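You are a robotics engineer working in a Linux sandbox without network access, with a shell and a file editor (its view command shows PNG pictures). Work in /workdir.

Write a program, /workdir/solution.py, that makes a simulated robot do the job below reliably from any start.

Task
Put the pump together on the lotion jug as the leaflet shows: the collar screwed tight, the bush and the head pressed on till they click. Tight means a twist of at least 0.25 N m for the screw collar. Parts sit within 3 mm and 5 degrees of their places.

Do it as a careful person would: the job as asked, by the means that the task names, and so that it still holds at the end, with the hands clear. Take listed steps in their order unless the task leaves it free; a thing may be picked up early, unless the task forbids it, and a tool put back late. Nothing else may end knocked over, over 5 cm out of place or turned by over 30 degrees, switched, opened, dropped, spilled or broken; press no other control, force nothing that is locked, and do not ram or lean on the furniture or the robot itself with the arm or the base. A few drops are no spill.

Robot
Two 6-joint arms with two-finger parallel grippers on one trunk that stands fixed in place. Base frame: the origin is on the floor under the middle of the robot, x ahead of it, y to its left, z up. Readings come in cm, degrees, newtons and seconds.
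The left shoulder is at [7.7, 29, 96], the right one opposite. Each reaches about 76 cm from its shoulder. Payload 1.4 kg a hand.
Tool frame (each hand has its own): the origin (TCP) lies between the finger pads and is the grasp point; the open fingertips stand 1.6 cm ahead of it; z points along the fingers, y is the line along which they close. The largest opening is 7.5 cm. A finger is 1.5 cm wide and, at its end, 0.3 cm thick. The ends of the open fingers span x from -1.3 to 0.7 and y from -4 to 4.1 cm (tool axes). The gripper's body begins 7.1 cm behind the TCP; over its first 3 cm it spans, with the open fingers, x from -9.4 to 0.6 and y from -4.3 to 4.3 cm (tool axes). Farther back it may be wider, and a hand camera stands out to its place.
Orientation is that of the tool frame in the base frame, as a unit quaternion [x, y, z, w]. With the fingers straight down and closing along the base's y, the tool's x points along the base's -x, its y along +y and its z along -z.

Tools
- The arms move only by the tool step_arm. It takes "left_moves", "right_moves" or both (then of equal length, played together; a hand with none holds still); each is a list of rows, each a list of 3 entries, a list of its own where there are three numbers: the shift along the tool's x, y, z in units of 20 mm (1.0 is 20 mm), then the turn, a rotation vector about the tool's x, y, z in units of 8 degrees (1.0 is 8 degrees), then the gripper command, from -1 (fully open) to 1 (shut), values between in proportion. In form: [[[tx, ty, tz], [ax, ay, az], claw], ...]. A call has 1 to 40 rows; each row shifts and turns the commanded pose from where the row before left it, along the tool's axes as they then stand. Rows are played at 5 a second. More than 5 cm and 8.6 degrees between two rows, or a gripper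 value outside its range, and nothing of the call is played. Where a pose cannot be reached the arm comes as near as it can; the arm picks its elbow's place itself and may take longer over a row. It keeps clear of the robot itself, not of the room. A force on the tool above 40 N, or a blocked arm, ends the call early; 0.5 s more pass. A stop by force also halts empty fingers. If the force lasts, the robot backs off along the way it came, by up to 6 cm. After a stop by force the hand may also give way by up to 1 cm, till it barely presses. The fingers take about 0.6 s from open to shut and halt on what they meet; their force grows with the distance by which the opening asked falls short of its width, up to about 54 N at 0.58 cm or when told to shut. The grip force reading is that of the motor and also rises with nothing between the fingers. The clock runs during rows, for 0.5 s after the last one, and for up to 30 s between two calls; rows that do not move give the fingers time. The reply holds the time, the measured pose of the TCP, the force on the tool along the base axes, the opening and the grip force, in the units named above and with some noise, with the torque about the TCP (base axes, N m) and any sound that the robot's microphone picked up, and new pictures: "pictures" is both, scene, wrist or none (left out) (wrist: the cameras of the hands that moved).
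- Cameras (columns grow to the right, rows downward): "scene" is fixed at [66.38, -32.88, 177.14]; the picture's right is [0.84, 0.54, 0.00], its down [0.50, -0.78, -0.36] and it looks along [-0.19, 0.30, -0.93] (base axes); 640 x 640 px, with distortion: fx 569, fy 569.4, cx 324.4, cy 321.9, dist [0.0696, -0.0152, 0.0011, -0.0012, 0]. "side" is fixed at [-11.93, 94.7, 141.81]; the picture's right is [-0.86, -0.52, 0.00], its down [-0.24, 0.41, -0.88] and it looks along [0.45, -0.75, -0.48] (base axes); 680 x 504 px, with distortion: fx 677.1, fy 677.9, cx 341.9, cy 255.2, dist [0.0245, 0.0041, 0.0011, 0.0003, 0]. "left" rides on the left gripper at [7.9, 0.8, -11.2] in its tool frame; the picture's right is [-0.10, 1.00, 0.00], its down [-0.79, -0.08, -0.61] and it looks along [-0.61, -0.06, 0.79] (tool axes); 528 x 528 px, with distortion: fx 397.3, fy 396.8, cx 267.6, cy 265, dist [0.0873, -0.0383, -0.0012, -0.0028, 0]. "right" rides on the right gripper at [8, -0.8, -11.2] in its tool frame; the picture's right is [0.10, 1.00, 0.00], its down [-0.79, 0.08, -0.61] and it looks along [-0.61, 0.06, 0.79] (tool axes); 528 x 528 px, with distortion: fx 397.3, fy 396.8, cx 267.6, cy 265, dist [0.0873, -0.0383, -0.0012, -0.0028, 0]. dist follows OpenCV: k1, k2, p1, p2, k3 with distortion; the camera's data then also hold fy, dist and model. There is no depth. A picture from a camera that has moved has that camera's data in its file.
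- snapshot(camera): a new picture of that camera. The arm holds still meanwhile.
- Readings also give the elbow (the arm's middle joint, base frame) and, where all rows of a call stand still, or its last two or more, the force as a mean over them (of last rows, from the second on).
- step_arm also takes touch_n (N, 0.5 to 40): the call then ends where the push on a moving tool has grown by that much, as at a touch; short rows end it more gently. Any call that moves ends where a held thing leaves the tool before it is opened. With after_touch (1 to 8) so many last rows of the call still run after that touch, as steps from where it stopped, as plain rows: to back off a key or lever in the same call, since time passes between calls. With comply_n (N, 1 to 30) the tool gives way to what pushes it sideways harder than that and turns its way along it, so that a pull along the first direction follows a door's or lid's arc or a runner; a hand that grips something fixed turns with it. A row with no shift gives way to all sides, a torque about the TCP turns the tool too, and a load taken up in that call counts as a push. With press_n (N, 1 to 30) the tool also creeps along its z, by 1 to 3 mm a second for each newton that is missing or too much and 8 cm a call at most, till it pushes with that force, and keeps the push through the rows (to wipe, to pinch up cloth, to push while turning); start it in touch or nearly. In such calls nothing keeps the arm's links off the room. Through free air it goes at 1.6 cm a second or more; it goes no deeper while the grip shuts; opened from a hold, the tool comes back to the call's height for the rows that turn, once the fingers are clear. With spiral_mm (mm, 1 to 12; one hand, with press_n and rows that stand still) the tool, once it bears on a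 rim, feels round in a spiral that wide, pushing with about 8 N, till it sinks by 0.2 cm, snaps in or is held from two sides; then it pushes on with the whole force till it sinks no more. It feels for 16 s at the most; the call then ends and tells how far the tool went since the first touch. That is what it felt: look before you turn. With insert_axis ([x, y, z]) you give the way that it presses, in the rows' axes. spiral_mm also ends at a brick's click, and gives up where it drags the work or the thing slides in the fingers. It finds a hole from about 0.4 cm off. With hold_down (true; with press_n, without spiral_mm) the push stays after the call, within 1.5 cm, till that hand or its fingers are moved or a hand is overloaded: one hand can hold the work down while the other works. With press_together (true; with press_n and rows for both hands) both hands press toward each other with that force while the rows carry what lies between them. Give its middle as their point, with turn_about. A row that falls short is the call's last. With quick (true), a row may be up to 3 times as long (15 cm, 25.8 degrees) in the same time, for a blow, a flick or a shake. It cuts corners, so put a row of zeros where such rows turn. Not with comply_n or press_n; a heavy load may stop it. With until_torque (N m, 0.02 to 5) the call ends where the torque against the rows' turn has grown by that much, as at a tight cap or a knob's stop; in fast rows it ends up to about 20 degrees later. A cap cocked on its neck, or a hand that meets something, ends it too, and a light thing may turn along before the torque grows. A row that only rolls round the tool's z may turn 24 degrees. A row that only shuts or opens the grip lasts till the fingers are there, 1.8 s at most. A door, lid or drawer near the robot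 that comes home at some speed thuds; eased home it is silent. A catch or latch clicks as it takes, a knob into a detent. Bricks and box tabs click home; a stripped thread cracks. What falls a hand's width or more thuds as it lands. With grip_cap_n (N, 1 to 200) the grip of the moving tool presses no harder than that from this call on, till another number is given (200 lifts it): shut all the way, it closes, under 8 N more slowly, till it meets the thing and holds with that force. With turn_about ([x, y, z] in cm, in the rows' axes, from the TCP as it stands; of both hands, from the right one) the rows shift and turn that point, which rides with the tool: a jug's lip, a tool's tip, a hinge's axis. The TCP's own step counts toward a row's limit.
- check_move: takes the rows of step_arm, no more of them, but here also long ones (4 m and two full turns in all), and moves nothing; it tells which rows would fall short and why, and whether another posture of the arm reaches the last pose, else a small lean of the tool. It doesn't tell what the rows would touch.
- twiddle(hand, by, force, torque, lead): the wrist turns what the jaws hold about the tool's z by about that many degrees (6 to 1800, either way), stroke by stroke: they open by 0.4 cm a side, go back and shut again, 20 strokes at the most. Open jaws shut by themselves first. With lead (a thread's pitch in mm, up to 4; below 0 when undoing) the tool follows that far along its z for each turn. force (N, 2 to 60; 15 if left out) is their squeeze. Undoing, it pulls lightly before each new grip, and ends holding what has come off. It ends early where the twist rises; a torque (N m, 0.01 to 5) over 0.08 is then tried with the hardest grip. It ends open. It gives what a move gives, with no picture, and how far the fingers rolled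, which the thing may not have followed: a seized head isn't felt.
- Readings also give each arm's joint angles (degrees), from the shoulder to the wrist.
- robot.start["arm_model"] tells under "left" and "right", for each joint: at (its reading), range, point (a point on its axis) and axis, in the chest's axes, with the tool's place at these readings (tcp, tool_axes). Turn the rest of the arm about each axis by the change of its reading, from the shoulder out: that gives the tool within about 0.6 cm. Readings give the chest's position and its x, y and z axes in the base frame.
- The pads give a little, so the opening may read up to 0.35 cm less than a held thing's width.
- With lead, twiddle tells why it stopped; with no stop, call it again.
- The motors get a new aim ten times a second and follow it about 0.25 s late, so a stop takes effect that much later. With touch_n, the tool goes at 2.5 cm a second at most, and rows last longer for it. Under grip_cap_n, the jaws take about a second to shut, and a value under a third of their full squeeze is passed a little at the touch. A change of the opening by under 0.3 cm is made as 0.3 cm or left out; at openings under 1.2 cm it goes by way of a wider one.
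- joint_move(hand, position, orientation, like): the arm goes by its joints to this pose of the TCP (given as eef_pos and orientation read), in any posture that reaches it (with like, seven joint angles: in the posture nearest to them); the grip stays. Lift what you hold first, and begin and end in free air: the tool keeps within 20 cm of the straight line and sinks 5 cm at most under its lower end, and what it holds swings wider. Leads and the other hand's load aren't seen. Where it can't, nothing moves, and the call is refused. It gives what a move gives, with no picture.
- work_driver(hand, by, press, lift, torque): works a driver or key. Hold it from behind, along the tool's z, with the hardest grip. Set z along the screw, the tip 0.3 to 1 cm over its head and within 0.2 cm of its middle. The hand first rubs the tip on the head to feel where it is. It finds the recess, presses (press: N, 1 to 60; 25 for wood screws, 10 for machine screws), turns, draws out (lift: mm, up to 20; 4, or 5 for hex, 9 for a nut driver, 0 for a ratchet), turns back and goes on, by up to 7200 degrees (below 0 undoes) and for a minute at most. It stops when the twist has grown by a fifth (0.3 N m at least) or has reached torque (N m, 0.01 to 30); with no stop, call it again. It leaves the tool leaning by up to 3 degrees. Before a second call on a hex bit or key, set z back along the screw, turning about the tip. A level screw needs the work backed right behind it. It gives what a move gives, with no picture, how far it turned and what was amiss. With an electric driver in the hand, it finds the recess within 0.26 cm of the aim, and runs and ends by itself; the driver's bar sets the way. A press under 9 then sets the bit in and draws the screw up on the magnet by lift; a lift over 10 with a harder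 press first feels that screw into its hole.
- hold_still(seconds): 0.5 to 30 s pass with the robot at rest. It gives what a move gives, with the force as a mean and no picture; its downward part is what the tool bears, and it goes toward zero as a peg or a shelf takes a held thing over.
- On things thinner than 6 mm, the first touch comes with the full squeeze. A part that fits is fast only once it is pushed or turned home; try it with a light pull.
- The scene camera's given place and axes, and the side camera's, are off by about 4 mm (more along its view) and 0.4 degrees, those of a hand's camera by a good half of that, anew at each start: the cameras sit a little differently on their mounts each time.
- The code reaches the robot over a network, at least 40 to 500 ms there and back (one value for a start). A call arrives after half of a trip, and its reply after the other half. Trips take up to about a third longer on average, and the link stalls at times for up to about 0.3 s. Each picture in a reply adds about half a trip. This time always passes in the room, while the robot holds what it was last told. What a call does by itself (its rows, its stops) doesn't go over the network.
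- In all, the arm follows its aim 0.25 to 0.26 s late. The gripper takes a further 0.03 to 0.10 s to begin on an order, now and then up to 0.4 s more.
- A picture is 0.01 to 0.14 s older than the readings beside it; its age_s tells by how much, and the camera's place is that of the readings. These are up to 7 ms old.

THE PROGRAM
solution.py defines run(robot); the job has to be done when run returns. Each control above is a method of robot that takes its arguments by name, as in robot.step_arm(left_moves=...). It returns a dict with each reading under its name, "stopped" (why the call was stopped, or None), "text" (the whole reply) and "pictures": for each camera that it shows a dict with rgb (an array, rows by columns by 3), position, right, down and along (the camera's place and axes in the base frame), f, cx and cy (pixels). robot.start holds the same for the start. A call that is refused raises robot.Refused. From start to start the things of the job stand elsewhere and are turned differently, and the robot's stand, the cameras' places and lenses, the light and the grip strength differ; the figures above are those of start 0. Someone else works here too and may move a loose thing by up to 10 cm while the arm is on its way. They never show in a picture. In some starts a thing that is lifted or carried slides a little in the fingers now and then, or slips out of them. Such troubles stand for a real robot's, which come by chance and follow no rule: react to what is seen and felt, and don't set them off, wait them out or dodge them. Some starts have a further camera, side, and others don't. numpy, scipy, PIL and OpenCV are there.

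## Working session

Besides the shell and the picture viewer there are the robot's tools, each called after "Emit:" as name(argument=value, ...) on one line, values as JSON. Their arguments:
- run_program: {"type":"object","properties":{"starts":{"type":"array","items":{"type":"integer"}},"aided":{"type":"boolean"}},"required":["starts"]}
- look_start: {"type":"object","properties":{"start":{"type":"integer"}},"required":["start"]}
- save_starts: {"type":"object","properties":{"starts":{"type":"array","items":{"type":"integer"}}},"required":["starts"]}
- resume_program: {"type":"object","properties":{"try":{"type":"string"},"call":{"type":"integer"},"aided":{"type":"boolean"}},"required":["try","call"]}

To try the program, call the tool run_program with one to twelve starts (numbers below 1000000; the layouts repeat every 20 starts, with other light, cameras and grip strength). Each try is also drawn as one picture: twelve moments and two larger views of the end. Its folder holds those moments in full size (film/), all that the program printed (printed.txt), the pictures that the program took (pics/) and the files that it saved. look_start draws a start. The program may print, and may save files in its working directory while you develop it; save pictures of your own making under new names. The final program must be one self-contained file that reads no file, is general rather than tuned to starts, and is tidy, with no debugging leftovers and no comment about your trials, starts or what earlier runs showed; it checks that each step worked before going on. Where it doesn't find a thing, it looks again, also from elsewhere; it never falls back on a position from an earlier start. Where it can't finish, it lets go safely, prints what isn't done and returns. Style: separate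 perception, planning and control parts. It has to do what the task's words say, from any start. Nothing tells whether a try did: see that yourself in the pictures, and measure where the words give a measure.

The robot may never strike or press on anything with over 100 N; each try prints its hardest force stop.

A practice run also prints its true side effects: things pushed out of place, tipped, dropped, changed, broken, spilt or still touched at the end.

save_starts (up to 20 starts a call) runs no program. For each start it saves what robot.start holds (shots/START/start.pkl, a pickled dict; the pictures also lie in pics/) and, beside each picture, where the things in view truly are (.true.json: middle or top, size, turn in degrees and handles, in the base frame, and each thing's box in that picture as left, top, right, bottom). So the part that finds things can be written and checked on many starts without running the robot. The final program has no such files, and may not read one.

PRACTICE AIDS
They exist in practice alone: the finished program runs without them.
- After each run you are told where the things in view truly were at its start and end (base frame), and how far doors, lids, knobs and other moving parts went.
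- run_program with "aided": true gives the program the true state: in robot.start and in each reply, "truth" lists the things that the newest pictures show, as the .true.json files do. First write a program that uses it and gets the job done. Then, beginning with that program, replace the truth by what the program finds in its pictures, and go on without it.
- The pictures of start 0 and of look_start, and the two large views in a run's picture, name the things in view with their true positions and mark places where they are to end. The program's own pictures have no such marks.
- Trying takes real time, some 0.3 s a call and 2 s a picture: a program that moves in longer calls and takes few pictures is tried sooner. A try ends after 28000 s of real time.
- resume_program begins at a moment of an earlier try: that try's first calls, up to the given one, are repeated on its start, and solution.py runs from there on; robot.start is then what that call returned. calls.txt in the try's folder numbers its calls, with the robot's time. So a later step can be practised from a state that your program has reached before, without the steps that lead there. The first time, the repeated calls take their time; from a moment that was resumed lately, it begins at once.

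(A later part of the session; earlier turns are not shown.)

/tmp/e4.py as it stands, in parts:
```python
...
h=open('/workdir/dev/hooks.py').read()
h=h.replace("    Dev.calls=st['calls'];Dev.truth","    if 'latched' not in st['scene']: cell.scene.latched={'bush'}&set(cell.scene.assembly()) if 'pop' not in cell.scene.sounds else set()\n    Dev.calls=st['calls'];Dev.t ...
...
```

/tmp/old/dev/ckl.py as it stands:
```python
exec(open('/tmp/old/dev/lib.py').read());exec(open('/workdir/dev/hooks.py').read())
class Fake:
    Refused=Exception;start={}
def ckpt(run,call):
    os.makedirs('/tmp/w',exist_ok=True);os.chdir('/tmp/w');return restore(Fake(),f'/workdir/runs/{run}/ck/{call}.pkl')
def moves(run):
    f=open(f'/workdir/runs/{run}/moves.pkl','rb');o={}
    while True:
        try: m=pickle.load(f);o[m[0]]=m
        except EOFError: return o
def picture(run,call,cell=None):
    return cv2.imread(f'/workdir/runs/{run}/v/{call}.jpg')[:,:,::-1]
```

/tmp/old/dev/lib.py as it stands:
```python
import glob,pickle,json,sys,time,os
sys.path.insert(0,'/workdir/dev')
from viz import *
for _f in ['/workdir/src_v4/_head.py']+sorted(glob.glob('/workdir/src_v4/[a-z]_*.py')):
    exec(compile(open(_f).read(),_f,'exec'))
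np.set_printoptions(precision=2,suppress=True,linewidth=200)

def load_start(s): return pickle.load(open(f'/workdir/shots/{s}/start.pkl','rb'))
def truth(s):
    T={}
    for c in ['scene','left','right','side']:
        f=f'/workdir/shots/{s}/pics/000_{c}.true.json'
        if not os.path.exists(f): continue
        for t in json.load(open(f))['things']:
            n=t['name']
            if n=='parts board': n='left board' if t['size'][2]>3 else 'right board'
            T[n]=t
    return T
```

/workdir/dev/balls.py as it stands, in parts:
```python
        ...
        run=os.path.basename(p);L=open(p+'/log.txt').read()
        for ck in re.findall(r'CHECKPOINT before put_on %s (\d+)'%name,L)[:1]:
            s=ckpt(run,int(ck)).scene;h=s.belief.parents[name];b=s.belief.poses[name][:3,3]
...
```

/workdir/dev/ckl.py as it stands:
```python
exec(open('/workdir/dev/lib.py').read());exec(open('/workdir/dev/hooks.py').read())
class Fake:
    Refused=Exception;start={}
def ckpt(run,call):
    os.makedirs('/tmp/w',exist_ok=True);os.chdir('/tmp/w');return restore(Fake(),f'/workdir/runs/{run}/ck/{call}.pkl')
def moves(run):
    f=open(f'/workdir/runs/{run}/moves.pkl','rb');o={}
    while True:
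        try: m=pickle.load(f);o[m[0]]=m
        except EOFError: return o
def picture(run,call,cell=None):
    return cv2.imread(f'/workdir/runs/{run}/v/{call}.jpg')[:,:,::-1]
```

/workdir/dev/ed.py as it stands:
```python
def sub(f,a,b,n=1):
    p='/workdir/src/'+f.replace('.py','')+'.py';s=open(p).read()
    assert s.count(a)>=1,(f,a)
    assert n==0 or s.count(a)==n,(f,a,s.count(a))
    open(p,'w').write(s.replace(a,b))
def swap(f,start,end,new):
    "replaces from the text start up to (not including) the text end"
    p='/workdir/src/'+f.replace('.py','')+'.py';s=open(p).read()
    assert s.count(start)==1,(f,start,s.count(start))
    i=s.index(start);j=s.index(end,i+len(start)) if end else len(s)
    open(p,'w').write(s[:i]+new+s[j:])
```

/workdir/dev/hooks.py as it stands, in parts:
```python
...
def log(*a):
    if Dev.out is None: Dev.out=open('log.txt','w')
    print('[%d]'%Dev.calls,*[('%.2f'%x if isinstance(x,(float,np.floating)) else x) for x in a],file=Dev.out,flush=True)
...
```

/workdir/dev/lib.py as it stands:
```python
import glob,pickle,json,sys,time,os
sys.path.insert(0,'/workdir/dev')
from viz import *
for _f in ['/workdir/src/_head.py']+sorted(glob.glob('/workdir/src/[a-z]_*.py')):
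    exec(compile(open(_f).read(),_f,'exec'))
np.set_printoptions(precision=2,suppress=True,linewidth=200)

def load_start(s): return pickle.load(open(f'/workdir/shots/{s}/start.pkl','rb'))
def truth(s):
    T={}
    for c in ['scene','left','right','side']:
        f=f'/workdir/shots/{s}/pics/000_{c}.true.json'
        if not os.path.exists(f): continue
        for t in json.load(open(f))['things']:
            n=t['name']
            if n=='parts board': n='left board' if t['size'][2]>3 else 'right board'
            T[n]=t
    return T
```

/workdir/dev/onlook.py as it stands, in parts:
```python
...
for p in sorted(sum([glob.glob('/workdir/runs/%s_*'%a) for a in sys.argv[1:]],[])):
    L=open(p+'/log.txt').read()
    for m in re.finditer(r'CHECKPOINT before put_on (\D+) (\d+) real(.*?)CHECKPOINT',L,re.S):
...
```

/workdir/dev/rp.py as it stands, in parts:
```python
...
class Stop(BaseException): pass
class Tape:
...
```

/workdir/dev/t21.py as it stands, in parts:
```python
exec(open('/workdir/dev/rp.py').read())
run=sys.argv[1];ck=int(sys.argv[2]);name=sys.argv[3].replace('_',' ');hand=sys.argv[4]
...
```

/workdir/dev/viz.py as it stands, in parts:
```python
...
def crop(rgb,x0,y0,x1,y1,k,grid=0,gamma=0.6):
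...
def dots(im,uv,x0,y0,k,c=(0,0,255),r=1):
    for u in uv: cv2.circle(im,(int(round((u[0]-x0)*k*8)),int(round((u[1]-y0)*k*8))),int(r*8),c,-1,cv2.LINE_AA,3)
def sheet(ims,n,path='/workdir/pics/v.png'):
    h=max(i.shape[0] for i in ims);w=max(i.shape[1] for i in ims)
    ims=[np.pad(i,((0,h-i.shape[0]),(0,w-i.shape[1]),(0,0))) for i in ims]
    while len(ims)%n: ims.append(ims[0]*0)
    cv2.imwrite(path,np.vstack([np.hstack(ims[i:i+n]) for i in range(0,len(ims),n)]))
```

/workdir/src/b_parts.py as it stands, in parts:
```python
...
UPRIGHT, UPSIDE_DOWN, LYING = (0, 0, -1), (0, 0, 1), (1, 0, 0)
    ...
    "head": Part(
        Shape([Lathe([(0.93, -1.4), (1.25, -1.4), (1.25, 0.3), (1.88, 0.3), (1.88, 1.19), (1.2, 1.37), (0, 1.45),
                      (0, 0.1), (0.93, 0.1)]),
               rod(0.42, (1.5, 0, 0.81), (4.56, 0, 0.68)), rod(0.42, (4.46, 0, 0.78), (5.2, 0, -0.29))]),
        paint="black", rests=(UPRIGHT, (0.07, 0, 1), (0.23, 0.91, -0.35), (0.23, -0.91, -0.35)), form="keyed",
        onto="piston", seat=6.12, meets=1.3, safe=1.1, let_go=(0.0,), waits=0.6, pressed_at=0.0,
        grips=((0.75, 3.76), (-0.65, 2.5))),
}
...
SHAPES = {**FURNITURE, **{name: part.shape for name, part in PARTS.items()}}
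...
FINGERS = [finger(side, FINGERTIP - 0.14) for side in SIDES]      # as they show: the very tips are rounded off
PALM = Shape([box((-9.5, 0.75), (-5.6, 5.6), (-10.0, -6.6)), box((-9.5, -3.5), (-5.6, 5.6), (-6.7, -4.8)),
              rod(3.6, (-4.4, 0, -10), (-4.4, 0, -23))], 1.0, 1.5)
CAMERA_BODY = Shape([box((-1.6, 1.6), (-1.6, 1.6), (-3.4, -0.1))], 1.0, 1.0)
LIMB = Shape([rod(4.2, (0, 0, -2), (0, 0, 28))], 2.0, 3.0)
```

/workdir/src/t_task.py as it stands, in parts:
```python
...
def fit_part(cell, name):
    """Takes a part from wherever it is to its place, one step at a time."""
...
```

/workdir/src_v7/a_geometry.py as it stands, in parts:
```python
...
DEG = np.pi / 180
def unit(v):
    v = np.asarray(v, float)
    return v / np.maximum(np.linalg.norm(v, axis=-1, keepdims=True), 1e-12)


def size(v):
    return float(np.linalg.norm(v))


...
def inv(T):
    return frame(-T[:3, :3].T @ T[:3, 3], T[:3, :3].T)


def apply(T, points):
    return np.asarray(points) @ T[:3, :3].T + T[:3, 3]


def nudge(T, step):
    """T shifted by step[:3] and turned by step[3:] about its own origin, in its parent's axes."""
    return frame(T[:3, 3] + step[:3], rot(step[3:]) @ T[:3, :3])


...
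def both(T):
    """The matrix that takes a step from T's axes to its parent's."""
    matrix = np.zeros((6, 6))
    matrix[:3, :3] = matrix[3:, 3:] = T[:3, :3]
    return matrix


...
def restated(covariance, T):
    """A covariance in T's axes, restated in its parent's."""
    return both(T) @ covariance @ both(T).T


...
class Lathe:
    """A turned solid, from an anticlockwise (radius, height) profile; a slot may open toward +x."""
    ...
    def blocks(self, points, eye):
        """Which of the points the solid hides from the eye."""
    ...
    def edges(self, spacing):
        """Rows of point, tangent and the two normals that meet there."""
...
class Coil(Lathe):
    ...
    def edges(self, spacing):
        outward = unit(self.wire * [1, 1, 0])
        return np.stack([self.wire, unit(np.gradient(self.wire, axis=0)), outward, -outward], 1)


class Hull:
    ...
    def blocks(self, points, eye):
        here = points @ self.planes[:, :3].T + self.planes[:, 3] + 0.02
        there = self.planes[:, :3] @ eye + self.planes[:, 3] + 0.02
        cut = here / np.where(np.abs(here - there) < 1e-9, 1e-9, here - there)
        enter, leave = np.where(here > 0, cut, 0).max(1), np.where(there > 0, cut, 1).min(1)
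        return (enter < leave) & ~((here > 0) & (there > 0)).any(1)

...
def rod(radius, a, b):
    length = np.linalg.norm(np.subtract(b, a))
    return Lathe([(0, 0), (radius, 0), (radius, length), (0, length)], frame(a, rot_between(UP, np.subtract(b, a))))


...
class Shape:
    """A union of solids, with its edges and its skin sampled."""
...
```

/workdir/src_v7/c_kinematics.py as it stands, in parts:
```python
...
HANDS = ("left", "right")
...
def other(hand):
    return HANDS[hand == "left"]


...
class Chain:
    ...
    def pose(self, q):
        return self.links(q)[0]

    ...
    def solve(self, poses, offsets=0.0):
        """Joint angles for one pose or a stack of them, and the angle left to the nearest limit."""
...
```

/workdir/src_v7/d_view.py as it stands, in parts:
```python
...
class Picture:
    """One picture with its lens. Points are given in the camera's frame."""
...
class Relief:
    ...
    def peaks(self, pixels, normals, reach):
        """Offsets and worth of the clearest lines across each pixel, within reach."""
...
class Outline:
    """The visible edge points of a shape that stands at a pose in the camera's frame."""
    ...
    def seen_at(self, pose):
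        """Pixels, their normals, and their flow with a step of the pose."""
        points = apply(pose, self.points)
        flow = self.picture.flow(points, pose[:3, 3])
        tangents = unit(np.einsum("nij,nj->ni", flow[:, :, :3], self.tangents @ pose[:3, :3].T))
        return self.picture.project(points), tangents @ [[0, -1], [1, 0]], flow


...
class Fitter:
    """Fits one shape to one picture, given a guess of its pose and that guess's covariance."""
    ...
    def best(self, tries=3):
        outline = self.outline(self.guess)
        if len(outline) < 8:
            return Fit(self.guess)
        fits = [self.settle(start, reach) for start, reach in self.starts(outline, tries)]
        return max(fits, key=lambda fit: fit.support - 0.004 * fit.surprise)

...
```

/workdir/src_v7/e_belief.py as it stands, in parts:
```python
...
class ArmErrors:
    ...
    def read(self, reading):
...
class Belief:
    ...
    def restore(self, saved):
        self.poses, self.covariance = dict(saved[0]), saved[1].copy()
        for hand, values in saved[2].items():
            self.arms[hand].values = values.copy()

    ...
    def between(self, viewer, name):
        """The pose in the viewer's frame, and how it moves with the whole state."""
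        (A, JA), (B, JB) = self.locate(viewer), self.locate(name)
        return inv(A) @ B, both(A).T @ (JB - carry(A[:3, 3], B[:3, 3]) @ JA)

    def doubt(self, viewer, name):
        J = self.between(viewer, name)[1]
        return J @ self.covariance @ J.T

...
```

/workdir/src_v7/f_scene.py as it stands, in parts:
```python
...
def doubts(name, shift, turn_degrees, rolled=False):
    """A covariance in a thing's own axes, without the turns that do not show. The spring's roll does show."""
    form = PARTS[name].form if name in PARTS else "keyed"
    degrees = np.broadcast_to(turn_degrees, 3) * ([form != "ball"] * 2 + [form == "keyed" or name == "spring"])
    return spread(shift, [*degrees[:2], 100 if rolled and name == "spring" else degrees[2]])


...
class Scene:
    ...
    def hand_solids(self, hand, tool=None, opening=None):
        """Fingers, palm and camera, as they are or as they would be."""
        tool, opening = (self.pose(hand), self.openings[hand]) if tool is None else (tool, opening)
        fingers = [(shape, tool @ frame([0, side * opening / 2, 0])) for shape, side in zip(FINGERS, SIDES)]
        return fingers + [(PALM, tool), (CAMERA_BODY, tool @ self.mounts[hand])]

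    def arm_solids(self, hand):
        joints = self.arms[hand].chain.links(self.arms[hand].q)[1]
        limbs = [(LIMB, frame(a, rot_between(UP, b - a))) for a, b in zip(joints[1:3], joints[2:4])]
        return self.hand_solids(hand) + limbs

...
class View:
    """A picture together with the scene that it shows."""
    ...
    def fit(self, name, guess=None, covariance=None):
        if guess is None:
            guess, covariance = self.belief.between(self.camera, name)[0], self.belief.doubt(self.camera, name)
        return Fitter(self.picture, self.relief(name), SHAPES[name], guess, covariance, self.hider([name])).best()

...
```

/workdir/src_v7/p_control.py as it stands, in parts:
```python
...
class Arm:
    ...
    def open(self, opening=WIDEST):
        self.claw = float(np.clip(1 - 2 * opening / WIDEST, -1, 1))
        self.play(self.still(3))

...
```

```bash
cd /workdir; cat > dev/depth.py <<'E'
# depth error of a held part along the holder's line of sight, as the onlooker tells it; usage: depth.py part runs...
exec(open('/workdir/dev/rp.py').read())
name=sys.argv[1].replace('_',' ');_lb=look_from_both;_o=observe;V={}
def observe(cell,hand):
    v,seen=_o(cell,hand);V[hand]=v;return v,seen
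def look_from_both(cell,arm,name):
    _lb(cell,arm,name);s=cell.scene;v=V[other(arm.hand)];h=V[arm.hand]
    g=s.belief.between(v.camera,name)[0];d=s.belief.doubt(v.camera,name)
    los=v.pose[:3,:3].T@unit(s.pose(name)[:3,3]-h.pose[:3,3]);c=d.copy();c[:3,:3]+=.35**2*np.outer(los,los)
    f=v.fit(name,g,c);f0=v.fit(name,g,d);held=s.belief.poses[name]
    print(run,arm.hand[0],'holder sup %.2f'%h.supports.get(name,0),'onlooker %.2f -> %.2f/%d'%(f0.support,f.support,f.count),'depth %+.2f'%((f.pose-g)[:3,3]@los),'at',held[:3,3].round(2),'cam in part',unit((inv(s.pose(name))@h.pose)[:3,3]).round(2),flush=True)
    raise Stop(0)
import io,contextlib
for p in sorted(sum([glob.glob('/workdir/runs/%s*'%a) for a in sys.argv[2:]],[])):
    run=os.path.basename(p);m=re.findall(r'CHECKPOINT before put_on %s (\d+)'%name,open(p+'/log.txt').read())
    if m:
        os.makedirs('/tmp/w',exist_ok=True);os.chdir('/tmp/w');cell=restore(Tape(run,9999),f'/workdir/runs/{run}/ck/{m[0]}.pkl')
        try: fit_part(cell,name)
        except (Stop,Impasse) as e:
            if e.args[0]: print(run,'replay broke',e)
E
export OMP_NUM_THREADS=1; (python dev/depth.py head 034 039 > /tmp/a.txt &  python dev/depth.py head 042 044 > /tmp/b.txt; wait); cat /tmp/a.txt /tmp/b.txt | cut -c1-150
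```

```text
034_start260 r holder sup 0.60 onlooker 0.67 -> 0.66/200 depth +0.03 at [ 0.31 -0.    0.67] cam in part [0.84 0.3  0.45]
034_start261 r holder sup 0.60 onlooker 0.61 -> 0.60/180 depth +0.03 at [-0.05 -0.01  0.5 ] cam in part [0.73 0.52 0.44]
034_start265 r holder sup 0.64 onlooker 0.66 -> 0.66/211 depth +0.02 at [0.55 0.02 0.8 ] cam in part [0.84 0.24 0.49]
034_start266 r holder sup 0.76 onlooker 0.70 -> 0.70/180 depth +0.02 at [ 0.25 -0.03  0.68] cam in part [0.77 0.24 0.59]
034_start267 r holder sup 0.66 onlooker 0.69 -> 0.69/175 depth +0.02 at [ 0.18 -0.03  0.69] cam in part [0.63 0.46 0.63]
034_start268 r holder sup 0.63 onlooker 0.05 -> 0.77/169 depth +0.41 at [ 0.47 -0.02  0.23] cam in part [0.65 0.7  0.29]
034_start269 r holder sup 0.52 onlooker 0.67 -> 0.68/183 depth +0.03 at [-0.04 -0.02  0.58] cam in part [0.86 0.3  0.42]
034_start271 r holder sup 0.56 onlooker 0.75 -> 0.75/199 depth +0.03 at [ 0.53 -0.04  0.43] cam in part [0.9  0.3  0.31]
034_start272 r holder sup 0.70 onlooker 0.74 -> 0.75/184 depth +0.02 at [ 0.05 -0.02  0.62] cam in part [0.52 0.61 0.6 ]
034_start275 r holder sup 0.69 onlooker 0.57 -> 0.57/198 depth +0.03 at [ 0.16 -0.02  0.72] cam in part [0.8  0.04 0.59]
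034_start278 r holder sup 0.58 onlooker 0.73 -> 0.73/182 depth +0.01 at [0.15 0.03 0.53] cam in part [0.74 0.51 0.44]
034_start279 r holder sup 0.53 onlooker 0.15 -> 0.67/164 depth +0.31 at [ 0.09 -0.04  0.09] cam in part [0.92 0.28 0.27]
039_start282 r holder sup 0.83 onlooker 0.57 -> 0.59/40 depth -0.04 at [-0.52 -0.04  0.6 ] cam in part [-0.26  0.04  0.96]
039_start283 r holder sup 0.69 onlooker 0.65 -> 0.65/226 depth +0.01 at [0.36 0.01 0.64] cam in part [0.85 0.07 0.53]
039_start284 l holder sup 0.52 onlooker 0.57 -> 0.59/211 depth +0.06 at [0.34 0.01 0.29] cam in part [ 0.95 -0.06  0.32]
039_start289 r holder sup 0.65 onlooker 0.69 -> 0.70/204 depth +0.02 at [ 0.5  -0.03  0.68] cam in part [0.84 0.28 0.46]
039_start290 r holder sup 0.65 onlooker 0.78 -> 0.78/192 depth +0.01 at [-0.04 -0.01  0.35] cam in part [0.52 0.62 0.59]
039_start291 r holder sup 0.52 onlooker 0.21 -> 0.62/189 depth +0.39 at [ 0.36 -0.04  0.16] cam in part [0.92 0.28 0.27]
039_start292 r holder sup 0.75 onlooker 0.75 -> 0.75/180 depth +0.02 at [ 0.38 -0.01  0.81] cam in part [0.53 0.59 0.6 ]
039_start294 r holder sup 0.84 onlooker 0.62 -> 0.63/27 depth +0.07 at [-0.62  0.01  0.38] cam in part [-0.25  0.11  0.96]
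039_start295 r holder sup 0.79 onlooker 0.65 -> 0.65/204 depth +0.02 at [ 0.26 -0.01  0.77] cam in part [0.78 0.09 0.62]
039_start297 r holder sup 0.60 onlooker 0.68 -> 0.68/188 depth +0.02 at [ 0.28 -0.02  0.51] cam in part [0.86 0.28 0.44]
039_start299 r holder sup 0.49 onlooker 0.73 -> 0.74/171 depth +0.28 at [ 0.3  -0.03  0.21] cam in part [0.93 0.26 0.27]
042_start300 r holder sup 0.62 onlooker 0.64 -> 0.64/213 depth +0.02 at [ 0.66 -0.01  0.59] cam in part [0.84 0.29 0.45]
042_start301 r holder sup 0.58 onlooker 0.67 -> 0.65/193 depth +0.01 at [-0.09  0.03  0.54] cam in part [0.73 0.53 0.43]
042_start305 r holder sup 0.62 onlooker 0.69 -> 0.69/191 depth +0.03 at [ 0.22 -0.    0.49] cam in part [0.86 0.26 0.44]
042_start306 r holder sup 0.65 onlooker 0.74 -> 0.75/166 depth +0.02 at [-0.34 -0.02  0.44] cam in part [0.77 0.25 0.58]
042_start307 r holder sup 0.66 onlooker 0.70 -> 0.70/152 depth +0.04 at [-0.09  0.01  0.37] cam in part [0.66 0.47 0.58]
042_start308 r holder sup 0.64 onlooker 0.11 -> 0.80/170 depth +0.45 at [ 0.31 -0.03  0.24] cam in part [0.67 0.68 0.3 ]
042_start313 l holder sup 0.50 onlooker 0.69 -> 0.69/198 depth +0.01 at [ 0.27 -0.03  0.42] cam in part [ 0.96 -0.05  0.28]
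042_start316 r holder sup 0.73 onlooker 0.77 -> 0.78/182 depth +0.02 at [-0.13 -0.    0.44] cam in part [0.53 0.61 0.59]
042_start318 r holder sup 0.63 onlooker 0.77 -> 0.77/175 depth +0.03 at [ 0.25 -0.02  0.51] cam in part [0.74 0.49 0.46]
042_start321 r holder sup 0.64 onlooker 0.61 -> 0.61/183 depth +0.03 at [ 0.01 -0.01  0.5 ] cam in part [0.74 0.51 0.44]
042_start322 r holder sup 0.84 onlooker 0.61 -> 0.62/60 depth +0.04 at [-0.49 -0.01  0.52] cam in part [-0.28  0.02  0.96]
044_start323 r holder sup 0.64 onlooker 0.63 -> 0.62/212 depth +0.02 at [0.09 0.03 0.35] cam in part [0.9  0.06 0.44]
044_start324 l holder sup 0.53 onlooker 0.60 -> 0.60/209 depth +0.05 at [0.25 0.   0.34] cam in part [ 0.95 -0.06  0.3 ]
044_start325 r holder sup 0.60 onlooker 0.57 -> 0.58/182 depth +0.02 at [-0.11  0.02  0.51] cam in part [0.86 0.27 0.43]
044_start326 r holder sup 0.68 onlooker 0.63 -> 0.63/176 depth +0.02 at [-0.09 -0.02  0.55] cam in part [0.77 0.26 0.59]
044_start327 r holder sup 0.69 onlooker 0.77 -> 0.77/155 depth +0.02 at [-0.16  0.    0.47] cam in part [0.68 0.45 0.58]
044_start328 r holder sup 0.65 onlooker 0.09 -> 0.76/160 depth +0.42 at [ 0.37 -0.03  0.15] cam in part [0.66 0.69 0.29]
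044_start329 r holder sup 0.60 onlooker 0.65 -> 0.64/192 depth +0.02 at [ 0.05 -0.01  0.7 ] cam in part [0.85 0.28 0.45]
044_start330 r holder sup 0.66 onlooker 0.78 -> 0.78/198 depth +0.01 at [-0.04  0.02  0.62] cam in part [0.44 0.54 0.72]
044_start331 r holder sup 0.51 onlooker 0.15 -> 0.69/187 depth +0.42 at [ 0.51 -0.03  0.26] cam in part [0.91 0.3  0.29]
044_start332 r holder sup 0.70 onlooker 0.75 -> 0.75/175 depth +0.01 at [0.26 0.   0.6 ] cam in part [0.53 0.6  0.6 ]
044_start333 r holder sup 0.64 onlooker 0.70 -> 0.70/178 depth +0.03 at [ 0.35 -0.01  0.61] cam in part [0.59 0.67 0.46]
044_start334 r holder sup 0.85 onlooker 0.75 -> 0.76/45 depth +0.00 at [-0.55  0.02  0.57] cam in part [-0.28  0.07  0.96]
```

```bash
cd /workdir; cat dev/viz.py; cat > /tmp/t4.py <<'E'
exec(open('/workdir/dev/rp.py').read())
sys.path.insert(0,'/workdir/dev');from viz import *
name='head';_lb=look_from_both;_o=observe;V={};data=[]
def observe(cell,hand):
    v,seen=_o(cell,hand);V[hand]=v;return v,seen
def look_from_both(cell,arm,name):
    _lb(cell,arm,name);s=cell.scene;v=V[other(arm.hand)];h=V[arm.hand]
    g=s.belief.between(v.camera,name)[0];d=s.belief.doubt(v.camera,name)
    los=v.pose[:3,:3].T@unit(s.pose(name)[:3,3]-h.pose[:3,3]);c=d.copy();c[:3,:3]+=.35**2*np.outer(los,los)
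    f=v.fit(name,g,c);P=v.pose@f.pose
    def pack(w):
        solids=s.solids([name])
        for hand in HANDS: solids+=s.hand_solids(hand)[:2] if hand==w.source else s.arm_solids(hand)
        return dict(raw=RAW[w.source],pose=w.pose,source=w.source,solids=[(id2name[id(a)],b) for a,b in solids])
    data.append(dict(run=run,P=P,views=[pack(h),pack(v)]))
    raise Stop(0)
id2name={id(v):k for k,v in dict(SHAPES,f0=FINGERS[0],f1=FINGERS[1],palm=PALM,cam=CAMERA_BODY,limb=LIMB).items()}
RAW={};_vi=View.__init__
def vi(self,scene,source,d): RAW[source]=d;_vi(self,scene,source,d)
View.__init__=vi
for p in sorted(sum([glob.glob('/workdir/runs/%s*'%a) for a in sys.argv[2:]],[])):
    run=os.path.basename(p);m=re.findall(r'CHECKPOINT before put_on %s (\d+)'%name,open(p+'/log.txt').read())
    if m:
        os.makedirs('/tmp/w',exist_ok=True);os.chdir('/tmp/w');cell=restore(Tape(run,9999),f'/workdir/runs/{run}/ck/{m[0]}.pkl')
        try: fit_part(cell,name)
        except (Stop,Impasse) as e: pass
pickle.dump(data,open(sys.argv[1],'wb'))
E
export OMP_NUM_THREADS=1; (python /tmp/t4.py /tmp/h1.pkl 034 039 &  python /tmp/t4.py /tmp/h2.pkl 042 044; wait); sed -n '/^class Outline/,/^class Fitter/p' src/d_view.py
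```

```text
import cv2,numpy as np
def crop(rgb,x0,y0,x1,y1,k,grid=0,gamma=0.6):
    im=cv2.warpAffine(np.ascontiguousarray(rgb[:,:,::-1]),np.array([[k,0,-x0*k],[0,k,-y0*k]],float),(int((x1-x0)*k),int((y1-y0)*k)),flags=cv2.INTER_CUBIC)
    im=(255*(im/255.)**gamma).astype('uint8')
    if grid:
        for x in range(-(-x0//grid)*grid,x1,grid):
            cv2.putText(im,str(x),(int((x-x0)*k),12),0,.4,(0,255,255),1)
            for y in range(-(-y0//grid)*grid,y1,grid): cv2.circle(im,(int((x-x0)*k),int((y-y0)*k)),1,(0,0,255),-1)
        for y in range(-(-y0//grid)*grid,y1,grid): cv2.putText(im,str(y),(0,int((y-y0)*k)),0,.4,(0,255,255),1)
    return im
def dots(im,uv,x0,y0,k,c=(0,0,255),r=1):
    for u in uv: cv2.circle(im,(int(round((u[0]-x0)*k*8)),int(round((u[1]-y0)*k*8))),int(r*8),c,-1,cv2.LINE_AA,3)
def sheet(ims,n,path='/workdir/pics/v.png'):
    h=max(i.shape[0] for i in ims);w=max(i.shape[1] for i in ims)
    ims=[np.pad(i,((0,h-i.shape[0]),(0,w-i.shape[1]),(0,0))) for i in ims]
    while len(ims)%n: ims.append(ims[0]*0)
    cv2.imwrite(path,np.vstack([np.hstack(ims[i:i+n]) for i in range(0,len(ims),n)]))
class Outline:
    """The visible edge points of a shape that stands at a pose in the camera's frame."""

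    def __init__(self, picture, shape, pose, hidden=None, most=320):
        eye = inv(pose)[:3, 3]
        chosen, rim = shape.outline(eye)
        points = apply(pose, shape.edges[chosen, 0])
        seen = (points[:, 2] > 3) & picture.holds(picture.project(points))
        chosen, rim, points = chosen[seen], rim[seen], points[seen]
        spacing = shape.spacing * picture.focal[0] / np.median(points[:, 2]) if len(points) else 1
        count = min(int(len(points) * min(1, spacing / 2)), 2 * most)
        keep = np.random.default_rng(0).permutation(len(points))[:count]
        keep = keep if shape.see_through else keep[~shape.blocks(shape.edges[chosen[keep], 0], eye)]
        unhidden = len(keep)
        keep = keep[~hidden(points[keep])] if hidden else keep
        self.share_seen, self.share_framed = len(keep) / max(unhidden, 1), seen.mean()
        keep = keep[:most]
        self.picture, self.index = picture, chosen[keep]
        self.points, self.tangents = shape.edges[self.index, 0], shape.edges[self.index, 1]
        self.rim = rim[keep]
        self.weights = np.where(self.rim, 1.0, 0.6)

    def __len__(self):
        return len(self.points)

    def seen_at(self, pose):
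        """Pixels, their normals, and their flow with a step of the pose."""
        points = apply(pose, self.points)
        flow = self.picture.flow(points, pose[:3, 3])
        tangents = unit(np.einsum("nij,nj->ni", flow[:, :, :3], self.tangents @ pose[:3, :3].T))
        return self.picture.project(points), tangents @ [[0, -1], [1, 0]], flow


def silhouette(shape, pose):
    """Points in the camera's frame whose pixels a shape covers, and points whose pixels lie just around it."""
    centre, back, step = apply(pose, shape.centre), inv(pose), (shape.radius + 0.5) / 13
    grid = np.stack(np.meshgrid(np.arange(-13, 14), np.arange(-13, 14), 0), -1).reshape(-1, 3) * step
    grid = grid @ rot_between(UP, centre).T + centre
    covered = shape.blocks(apply(back, 2 * grid), back[:3, 3])
    away = cv2.distanceTransform((~covered).astype(np.uint8).reshape(27, 27), cv2.DIST_L2, 3).ravel() * step
    return grid[covered], grid[(away > 0.2) & (away < 0.5 + step)]


@dataclass
class Fit:
    """A pose in the camera's frame, and what the picture says about steps from it."""
    pose: np.ndarray
    support: float = 0.0
    count: int = 0
    share_seen: float = 0.0
    share_framed: float = 0.0
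    surprise: float = 0.0
    information: np.ndarray = None
    pull: np.ndarray = None


class Fitter:
```

```bash
cd /workdir; cat > /tmp/t5.py <<'E'
exec(open('/workdir/dev/ckl.py').read())
sys.path.insert(0,'/workdir/dev');from viz import *
D=pickle.load(open('/tmp/h1.pkl','rb'))+pickle.load(open('/tmp/h2.pkl','rb'));ims=[]
for d in D:
    if d['run'][-3:] in ('308','291'):
        for v in d['views']:
            pic=Picture(v['raw']);pose=inv(v['pose'])@d['P'];o=Outline(pic,SHAPES['head'],pose,most=900);uv=o.seen_at(pose)[0]
            c=(uv.min(0)+uv.max(0))/2;r=np.ptp(uv,axis=0).max()/2+6;k=230/r;b=(c[0]-r,c[1]-r,c[0]+r,c[1]+r)
            im=crop(v['raw']['rgb'],*b,k,gamma=.5);dots(im,uv,b[0],b[1],k,(0,255,0),.6);ims.append(im)
sheet(ims,2)
E
OMP_NUM_THREADS=1 python /tmp/t5.py
```

```text
(no output)
```

View /workdir/pics/v.png

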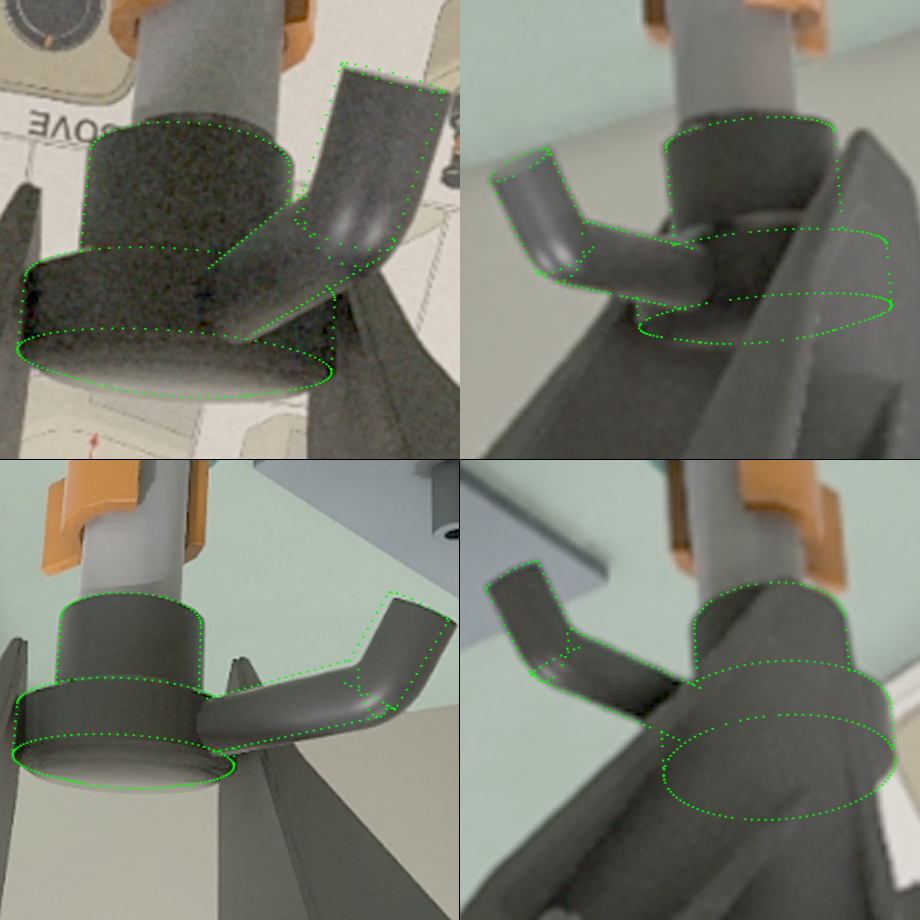

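```bash
cd /workdir; sed -n '/^class Lathe/,/^class Coil/p' src/a_geometry.py; sed -n '/^class Shape/,$p' src/a_geometry.py; grep -n "def rod" -A8 src/a_geometry.py
```

```text
class Lathe:
    """A turned solid, from an anticlockwise (radius, height) profile; a slot may open toward +x."""

    SIDES, CELL, MARGIN = 48, 0.02, 0.6

    def __init__(self, profile, place=None, slot=0.0):
        self.profile = np.array(profile, float)
        self.place = np.eye(4) if place is None else place
        self.back, self.slot = inv(self.place), slot
        r, z = self.profile.T
        self.centre = apply(self.place, [0, 0, (z.min() + z.max()) / 2])
        self.radius = float(np.hypot(r, z - (z.min() + z.max()) / 2).max())
        self.low = np.array([0.0, z.min() - self.MARGIN])
        self.high = np.array([r.max(), z.max()]) + self.MARGIN
        self.field = self._distance_field()
        self.angles = np.linspace(slot, 2 * np.pi - slot, self.SIDES + 1)

    def _distance_field(self):
        r, z = (np.arange(a, b + self.CELL, self.CELL) for a, b in zip(self.low, self.high))
        grid = np.stack(np.meshgrid(r + 1e-4, z + 1e-4, indexing="ij"), -1)
        nearest, inside = np.full(grid.shape[:2], np.inf), np.zeros(grid.shape[:2], bool)
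        for a, b in zip(self.profile, np.roll(self.profile, -1, 0)):
            if a[0] == b[0] == 0:
                continue
            share = np.clip((grid - a) @ (b - a) / ((b - a) @ (b - a)), 0, 1)
            nearest = np.minimum(nearest, np.linalg.norm(grid - a - share[..., None] * (b - a), axis=-1))
            if a[1] != b[1]:
                across = a[0] + (grid[..., 1] - a[1]) * (b[0] - a[0]) / (b[1] - a[1])
                inside ^= ((a[1] > grid[..., 1]) != (b[1] > grid[..., 1])) & (grid[..., 0] < across)
        return np.where(inside, -nearest, nearest)

    def distance(self, points):
        p = apply(self.back, points)
        r, z = np.hypot(p[..., 0], p[..., 1]), p[..., 2]
        rc, zc = np.minimum(r, self.high[0]), np.clip(z, self.low[1], self.high[1])
        d = self.field[(rc / self.CELL + 0.5).astype(int), ((zc - self.low[1]) / self.CELL + 0.5).astype(int)]
        d = d + np.hypot(r - rc, z - zc)
        if self.slot:
            d = np.maximum(d, p[..., 0] * np.sin(self.slot) - np.abs(p[..., 1]) * np.cos(self.slot))
        return d

    def blocks(self, points, eye):
        """Which of the points the solid hides from the eye."""
        length = np.linalg.norm(eye - points, axis=1)
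        ways = (eye - points) / length[:, None]
        middle = np.sum((self.centre - points) * ways, 1)
        square = self.radius ** 2 - np.sum((self.centre - points) ** 2, 1) + middle ** 2
        half = np.sqrt(np.maximum(square, 0))
        first, last = np.maximum(middle - half, 0), np.minimum(middle + half, length)
        hidden = np.zeros(len(points), bool)
        live = np.flatnonzero(first < last)
        at = first[live]
        while len(live):
            d = self.distance(points[live] + ways[live] * at[:, None])
            hidden[live[d < -0.025]] = True
            at = at + np.maximum(d, 0.07)
            go_on = (d >= -0.025) & (at < last[live])
            live, at = live[go_on], at[go_on]
        return hidden

    def _turned(self, rz, angles):
        return np.column_stack([rz[0] * np.cos(angles), rz[0] * np.sin(angles), np.full(len(angles), rz[1])])

    def _sides(self):
        ends = np.roll(self.profile, -1, 0)
        return self.profile, ends, unit((ends - self.profile) @ [[0, -1], [1, 0]])

    def edges(self, spacing):
        """Rows of point, tangent and the two normals that meet there."""
        starts, ends, normals = self._sides()
        rows, half = [], (self.angles[1] - self.angles[0]) / 2
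        for i, (a, b, n) in enumerate(zip(starts, ends, normals)):
            if a[0] > 0:
                span = self.angles[-1] - self.angles[0]
                t = self.angles[0] + span * along(0, span * a[0], spacing)
                rows.append([self._turned(a, t), self._turned((1, 0), t + np.pi / 2),
                             self._turned(normals[i - 1], t), self._turned(n, t)])
            if abs(n[0]) < 0.05 or a[0] == b[0] == 0:
                continue
            t = self.angles if self.slot else self.angles[1:]
            before, after = self._turned(n, t - half), self._turned(n, t + half)
            if self.slot:
                before[0], after[-1] = self._turned((1, 0), t[[0, -1]] + [-np.pi / 2, np.pi / 2])
            for share in along(a, b, spacing):
                rows.append([self._turned(a + share * (b - a), t), self._turned(unit(b - a), t), before, after])
        rows = np.concatenate([np.stack(row, 1) for row in rows]) @ self.place[:3, :3].T
        rows[:, 0] += self.place[:3, 3]
        return rows

    def skin(self, spacing):
        """Rows of surface point and normal."""
        rows, span = [], self.angles[-1] - self.angles[0]
        for a, b, n in zip(*self._sides()):
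            for share in along(a, b, spacing) if a[0] + b[0] > 0 else []:
                rz = a + share * (b - a)
                t = self.angles[0] + span * along(0, span * rz[0], spacing)
                rows.append(np.stack([self._turned(rz, t), self._turned(n, t)], 1))
        rows = np.concatenate(rows) @ self.place[:3, :3].T
        rows[:, 0] += self.place[:3, 3]
        return rows

    def corners(self):
        return apply(self.place, np.concatenate([self._turned(rz, self.angles[::2]) for rz in self.profile]))


class Coil(Lathe):
class Shape:
    """A union of solids, with its edges and its skin sampled."""

    def __init__(self, solids, spacing=0.12, skin_spacing=0.3):
        self.solids, self.spacing, self.see_through = solids, spacing, isinstance(solids[0], Coil)
        self.edges = np.concatenate([self._outside(solid, solid.edges(spacing)) for solid in solids])
        self.creased = np.sum(self.edges[:, 2] * self.edges[:, 3], 1) < np.cos(28 * DEG)
        self.skin = np.concatenate([self._outside(solid, solid.skin(skin_spacing)) for solid in solids])
        self.corners = np.concatenate([solid.corners() for solid in solids])
        self.centre = (self.corners.min(0) + self.corners.max(0)) / 2
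        self.radius = float(np.linalg.norm(self.corners - self.centre, axis=1).max())

    def _outside(self, owner, rows):
        for solid in self.solids:
            if solid is not owner:
                rows = rows[solid.distance(rows[:, 0]) > -0.03]
        return rows

    def distance(self, points):
        return np.min([solid.distance(points) for solid in self.solids], axis=0)

    def blocks(self, points, eye):
        hidden = np.zeros(len(points), bool)
        ways = points - eye
        for solid in self.solids:
            share = np.clip(ways @ (solid.centre - eye) / np.sum(ways ** 2, 1), 0, 1)
            near = ~hidden & (np.linalg.norm(eye + share[:, None] * ways - solid.centre, axis=1) < solid.radius)
            if near.any():
                hidden[near] = solid.blocks(points[near], eye)
        return hidden

    def outline(self, eye):
        """The edges that face the eye as a rim or a crease, and which of them are rims."""
        to_eye = eye - self.edges[:, 0]
        first, second = (np.einsum("ij,ij->i", to_eye, self.edges[:, k]) > 0 for k in (2, 3))
        rim = first != second
        chosen = np.flatnonzero(rim | (first & self.creased))
        return chosen, rim[chosen]
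287:def rod(radius, a, b):
288-    length = np.linalg.norm(np.subtract(b, a))
289-    return Lathe([(0, 0), (radius, 0), (radius, length), (0, length)], frame(a, rot_between(UP, np.subtract(b, a))))
290-
291-
292-def sphere(radius):
293-    t = np.linspace(0, np.pi, 25)
294-    return Lathe(np.column_stack([np.sin(t).round(9), -np.cos(t)]) * radius)
295-
```

```bash
cd /workdir; cat > dev/fithead.py <<'E'
exec(open('/workdir/dev/ckl.py').read())
from multiprocessing import Pool
D=pickle.load(open('/tmp/h1.pkl','rb'))+pickle.load(open('/tmp/h2.pkl','rb'))
ALL=dict(SHAPES,f0=FINGERS[0],f1=FINGERS[1],palm=PALM,cam=CAMERA_BODY,limb=LIMB)
D=[d for d in D if d['run'][-3:] in '268 279 291 299 308 328 331 284 313 324 282 334 330 292 295 266 300 321 323 327'.split()]
for d in D:
    for v in d['views']:
        v['pic']=Picture(v['raw']);v['pic'].edges
        near=[(ALL[n],inv(p)@v['pose']) for n,p in v['solids'] if size(p[:3,3]-d['P'][:3,3])<12 and n not in ('jug','collar','bush','gasket','barrel','spring','steel ball','blue ball')]
        def hidden(points,near=near):
            b=points[:,1]>.27*points[:,2]
            for shape,back in near:
                if not b.all(): b[~b]=shape.blocks(apply(back,points[~b]),back[:3,3])
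            return b
        v['hid']=hidden
T0=dict(skirt=1.25,R=1.88,z0=.3,z1=1.17,h=.36,p=.8,r=.42,a=.81,bx=4.51,bz=.70,tx=5.2,tz=-.29)
STEP=dict(skirt=.015,R=.015,z0=.02,z1=.02,h=.03,p=.12,r=.012,a=.02,bx=.04,bz=.02,tx=.03,tz=.02)
def head(t):
    dome=[(t['R']*u,t['z1']+t['h']*(1-u*u)**t['p']) for u in (1,.95,.85,.7,.5,.25,0)]
    b=np.array([t['bx'],0,t['bz']]);a=np.array([1.5,0,t['a']]);c=np.array([t['tx'],0,t['tz']])
    return Shape([Lathe([(.93,-1.4),(t['skirt'],-1.4),(t['skirt'],t['z0']),(t['R'],t['z0']),*dome,(0,.1),(.93,.1)]),rod(t['r'],a,b+.07*unit(b-a)),rod(t['r'],b+.07*unit(b-c),c)])
def joint(shape,d):
    P=d['P']
    for width in (1.6,1.0,.7):
        A=np.diag([1/.3**2]*3+[1/(3*DEG)**2]*3);O=[]
        for v in d['views']:
            pose=inv(v['pose'])@P;o=Outline(v['pic'],shape,pose,v['hid'],most=400)
            px,n,flow=o.seen_at(pose);off,w=v['pic'].edges.peaks(px,n,int(np.ceil(2*width))+1)
            O.append((np.einsum('ni,nij->nj',n,flow)@both(v['pose']).T,off,w,o.weights))
        J,off,w,wt=(np.concatenate(x) for x in zip(*O));step=np.zeros(6);r=np.arange(len(J))
        for _ in range(5):
            m=w/(1+((off-(J@step)[:,None])/width)**2)**2;k=m.argmax(1);W=m[r,k]*wt/width**2
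            step=np.linalg.solve((J.T*W)@J+A,(J.T*W)@off[r,k])
        P=nudge(P,step)
    hits=(np.minimum(1,1.5*w)*np.exp(-((off-(J@step)[:,None])/.8)**2)).max(1)
    return np.average(hits,weights=wt),P
def score(t):
    s=head(t);return np.mean([joint(s,d)[0] for d in D])
if __name__=='__main__':
    print('old %.4f'%np.mean([joint(SHAPES['head'],d)[0] for d in D]),flush=True)
    t=dict(T0);s0=score(t);print('start %.4f'%s0,flush=True);t0=time.time()
    for rnd in range(4):
        with Pool(2) as pool:
            for k in ('h','z1','p','tx','tz','bx','bz','a','r','R','skirt','z0'):
                m,p=pool.map(score,[dict(t,**{k:t[k]+e*STEP[k]}) for e in (-1,1)])
                c=2*s0-m-p;e=np.clip((p-m)/(2*c),-1.5,1.5) if c>1e-4 else np.sign(p-m)
                t[k]+=e*STEP[k];s0=score(t)
        s=head(t)
        for d in D: d['P']=joint(s,d)[1]
        print('%.4f'%s0,{k:round(float(v),3) for k,v in t.items()},'%.0fs'%(time.time()-t0),flush=True)
        if time.time()-t0>400: break
    pickle.dump(t,open('/tmp/headfit.pkl','wb'))
E
OMP_NUM_THREADS=1 timeout 570 python dev/fithead.py
```

```text
old 0.5080
start 0.5042
0.5771 {'skirt': 1.265, 'R': 1.885, 'z0': 0.298, 'z1': 1.19, 'h': 0.405, 'p': 0.68, 'r': 0.438, 'a': 0.78, 'bx': 4.551, 'bz': 0.706, 'tx': 5.206, 'tz': -0.283} 14s
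0.5888 {'skirt': 1.279, 'R': 1.885, 'z0': 0.295, 'z1': 1.194, 'h': 0.388, 'p': 0.621, 'r': 0.435, 'a': 0.787, 'bx': 4.568, 'bz': 0.703, 'tx': 5.2, 'tz': -0.289} 28s
0.5925 {'skirt': 1.287, 'R': 1.886, 'z0': 0.285, 'z1': 1.181, 'h': 0.376, 'p': 0.664, 'r': 0.437, 'a': 0.79, 'bx': 4.569, 'bz': 0.703, 'tx': 5.198, 'tz': -0.286} 43s
0.5962 {'skirt': 1.287, 'R': 1.886, 'z0': 0.283, 'z1': 1.179, 'h': 0.384, 'p': 0.65, 'r': 0.436, 'a': 0.805, 'bx': 4.585, 'bz': 0.694, 'tx': 5.204, 'tz': -0.291} 59s
```

```bash
cd /workdir; sed -i "/^D=\[d for d in D if/d; s/^T0=.*/T0=pickle.load(open('\/tmp\/headfit.pkl','rb'))/; s/for rnd in range(4)/for rnd in range(6)/" dev/fithead.py; OMP_NUM_THREADS=1 timeout 570 python dev/fithead.py
```

```text
old 0.5166
start 0.6092
0.6093 {'skirt': 1.287, 'R': 1.885, 'z0': 0.284, 'z1': 1.175, 'h': 0.391, 'p': 0.652, 'r': 0.438, 'a': 0.825, 'bx': 4.592, 'bz': 0.691, 'tx': 5.206, 'tz': -0.291} 32s
0.6092 {'skirt': 1.286, 'R': 1.885, 'z0': 0.285, 'z1': 1.177, 'h': 0.399, 'p': 0.659, 'r': 0.436, 'a': 0.82, 'bx': 4.596, 'bz': 0.692, 'tx': 5.206, 'tz': -0.286} 63s
0.6086 {'skirt': 1.285, 'R': 1.886, 'z0': 0.284, 'z1': 1.177, 'h': 0.4, 'p': 0.665, 'r': 0.439, 'a': 0.817, 'bx': 4.591, 'bz': 0.689, 'tx': 5.206, 'tz': -0.287} 93s
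0.6094 {'skirt': 1.285, 'R': 1.886, 'z0': 0.284, 'z1': 1.177, 'h': 0.402, 'p': 0.668, 'r': 0.436, 'a': 0.803, 'bx': 4.591, 'bz': 0.688, 'tx': 5.206, 'tz': -0.291} 123s
0.6107 {'skirt': 1.286, 'R': 1.885, 'z0': 0.283, 'z1': 1.175, 'h': 0.405, 'p': 0.665, 'r': 0.438, 'a': 0.823, 'bx': 4.588, 'bz': 0.686, 'tx': 5.207, 'tz': -0.297} 151s
0.6107 {'skirt': 1.285, 'R': 1.886, 'z0': 0.284, 'z1': 1.176, 'h': 0.412, 'p': 0.669, 'r': 0.437, 'a': 0.799, 'bx': 4.594, 'bz': 0.686, 'tx': 5.205, 'tz': -0.293} 178s
```

```bash
cd /workdir; python - <<'E'
exec(open('/workdir/dev/ed.py').read())
swap('b_parts','        Shape([Lathe([(0.93, -1.4)','        paint="black", rests=(UPRIGHT, (0.07','''        Shape([Lathe([(0.93, -1.4), (1.285, -1.4), (1.285, 0.285), (1.885, 0.285), (1.885, 1.175), (1.79, 1.26),
                      (1.6, 1.346), (1.32, 1.43), (0.94, 1.505), (0.47, 1.558), (0, 1.575), (0, 0.1), (0.93, 0.1)]),
               rod(0.437, (1.5, 0, 0.81), (4.66, 0, 0.685)), rod(0.437, (4.553, 0, 0.747), (5.205, 0, -0.29))]),
''')
sub('b_parts','grips=((0.75, 3.76), (-0.65, 2.5))','grips=((0.75, 3.76), (-0.65, 2.56))')
E
sed "s/^name='head'/name=sys.argv[1].replace('_',' ')/; s/sys.argv\[2:\]/sys.argv[3:]/; s/open(sys.argv\[1\],'wb')/open(sys.argv[2],'wb')/" /tmp/t4.py > dev/pairs.py
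cat > dev/bias.py <<'E'
# holder-only and onlooker-only fits against the joint fit; usage: bias.py part file...
exec(open('/workdir/dev/ckl.py').read())
src=open('/workdir/dev/fithead.py').read()
name=sys.argv[1].replace('_',' ');D=sum([pickle.load(open(f,'rb')) for f in sys.argv[2:]],[])
exec(src[src.index('ALL='):src.index('T0=')].replace("'barrel','spring','steel ball','blue ball'","'steel ball','blue ball','spring'").replace("'jug','collar','bush','gasket',",""));exec(src[src.index('def joint'):src.index('def score')])
if __name__=='__main__':
    out=[]
    for d in D:
        s,P=joint(SHAPES[name],d);d['P']=P;s,P=joint(SHAPES[name],d);r=[]
        for v in d['views']:
            g=inv(v['pose'])@P;f=Fitter(v['pic'],v['pic'].edges,SHAPES[name],g,restated(doubts(name,.25,2),g),v['hid']).best();r+=[(f.pose-g)[:3,3]@unit(g[:3,3]),f.support]
        out.append(r+[s])
    out=np.array(out);print(name,'holder depth',np.sort(out[:,0]).round(2),'\n mean',out.mean(0).round(3),'sd',out.std(0).round(3))
E
export OMP_NUM_THREADS=1; python dev/bias.py head /tmp/h1.pkl /tmp/h2.pkl & (for p in barrel clip; do python dev/pairs.py $p /tmp/$p.pkl 039 042 044; python dev/bias.py $p /tmp/$p.pkl; done); wait
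```

```text
head holder depth [-0.1  -0.09 -0.07 -0.07 -0.06 -0.06 -0.05 -0.05 -0.05 -0.05 -0.04 -0.04 -0.04 -0.04 -0.03 -0.03 -0.03 -0.03 -0.03 -0.03 -0.03 -0.03 -0.02 -0.02 -0.02 -0.02 -0.02 -0.01 -0.01 -0.   -0.   -0.    0.
  0.    0.01  0.01  0.01  0.01  0.01  0.01  0.01  0.02  0.02  0.03  0.03  0.06] 
 mean [-0.02  0.72  0.12  0.7   0.61] sd [0.03 0.07 0.1  0.07 0.07]
barrel holder depth [-0.11 -0.06 -0.04 -0.04 -0.04 -0.03 -0.03 -0.02 -0.02 -0.01 -0.   -0.   -0.   -0.   -0.    0.    0.    0.01  0.01  0.01  0.01  0.02  0.02  0.03  0.04  0.04  0.05  0.07  0.07  0.08  0.08  0.09  0.1
  0.11  0.77] 
 mean [ 0.03  0.77 -0.02  0.75  0.57] sd [0.13 0.06 0.12 0.11 0.09]
clip: stopped in row 5 (right hand): the held thing left the tool; the commanded pose is now the measured one

clip holder depth [-0.01  0.03  0.05  0.05  0.06  0.07  0.07  0.07  0.09  0.09  0.1   0.1   0.1   0.11  0.11  0.12  0.13  0.13  0.13  0.13  0.14  0.14  0.15  0.15  0.15  0.16  0.16  0.17  0.17  0.18  0.18  0.2   0.2
  0.27] 
 mean [0.12 0.75 0.14 0.71 0.57] sd [0.06 0.05 0.07 0.06 0.05]
```

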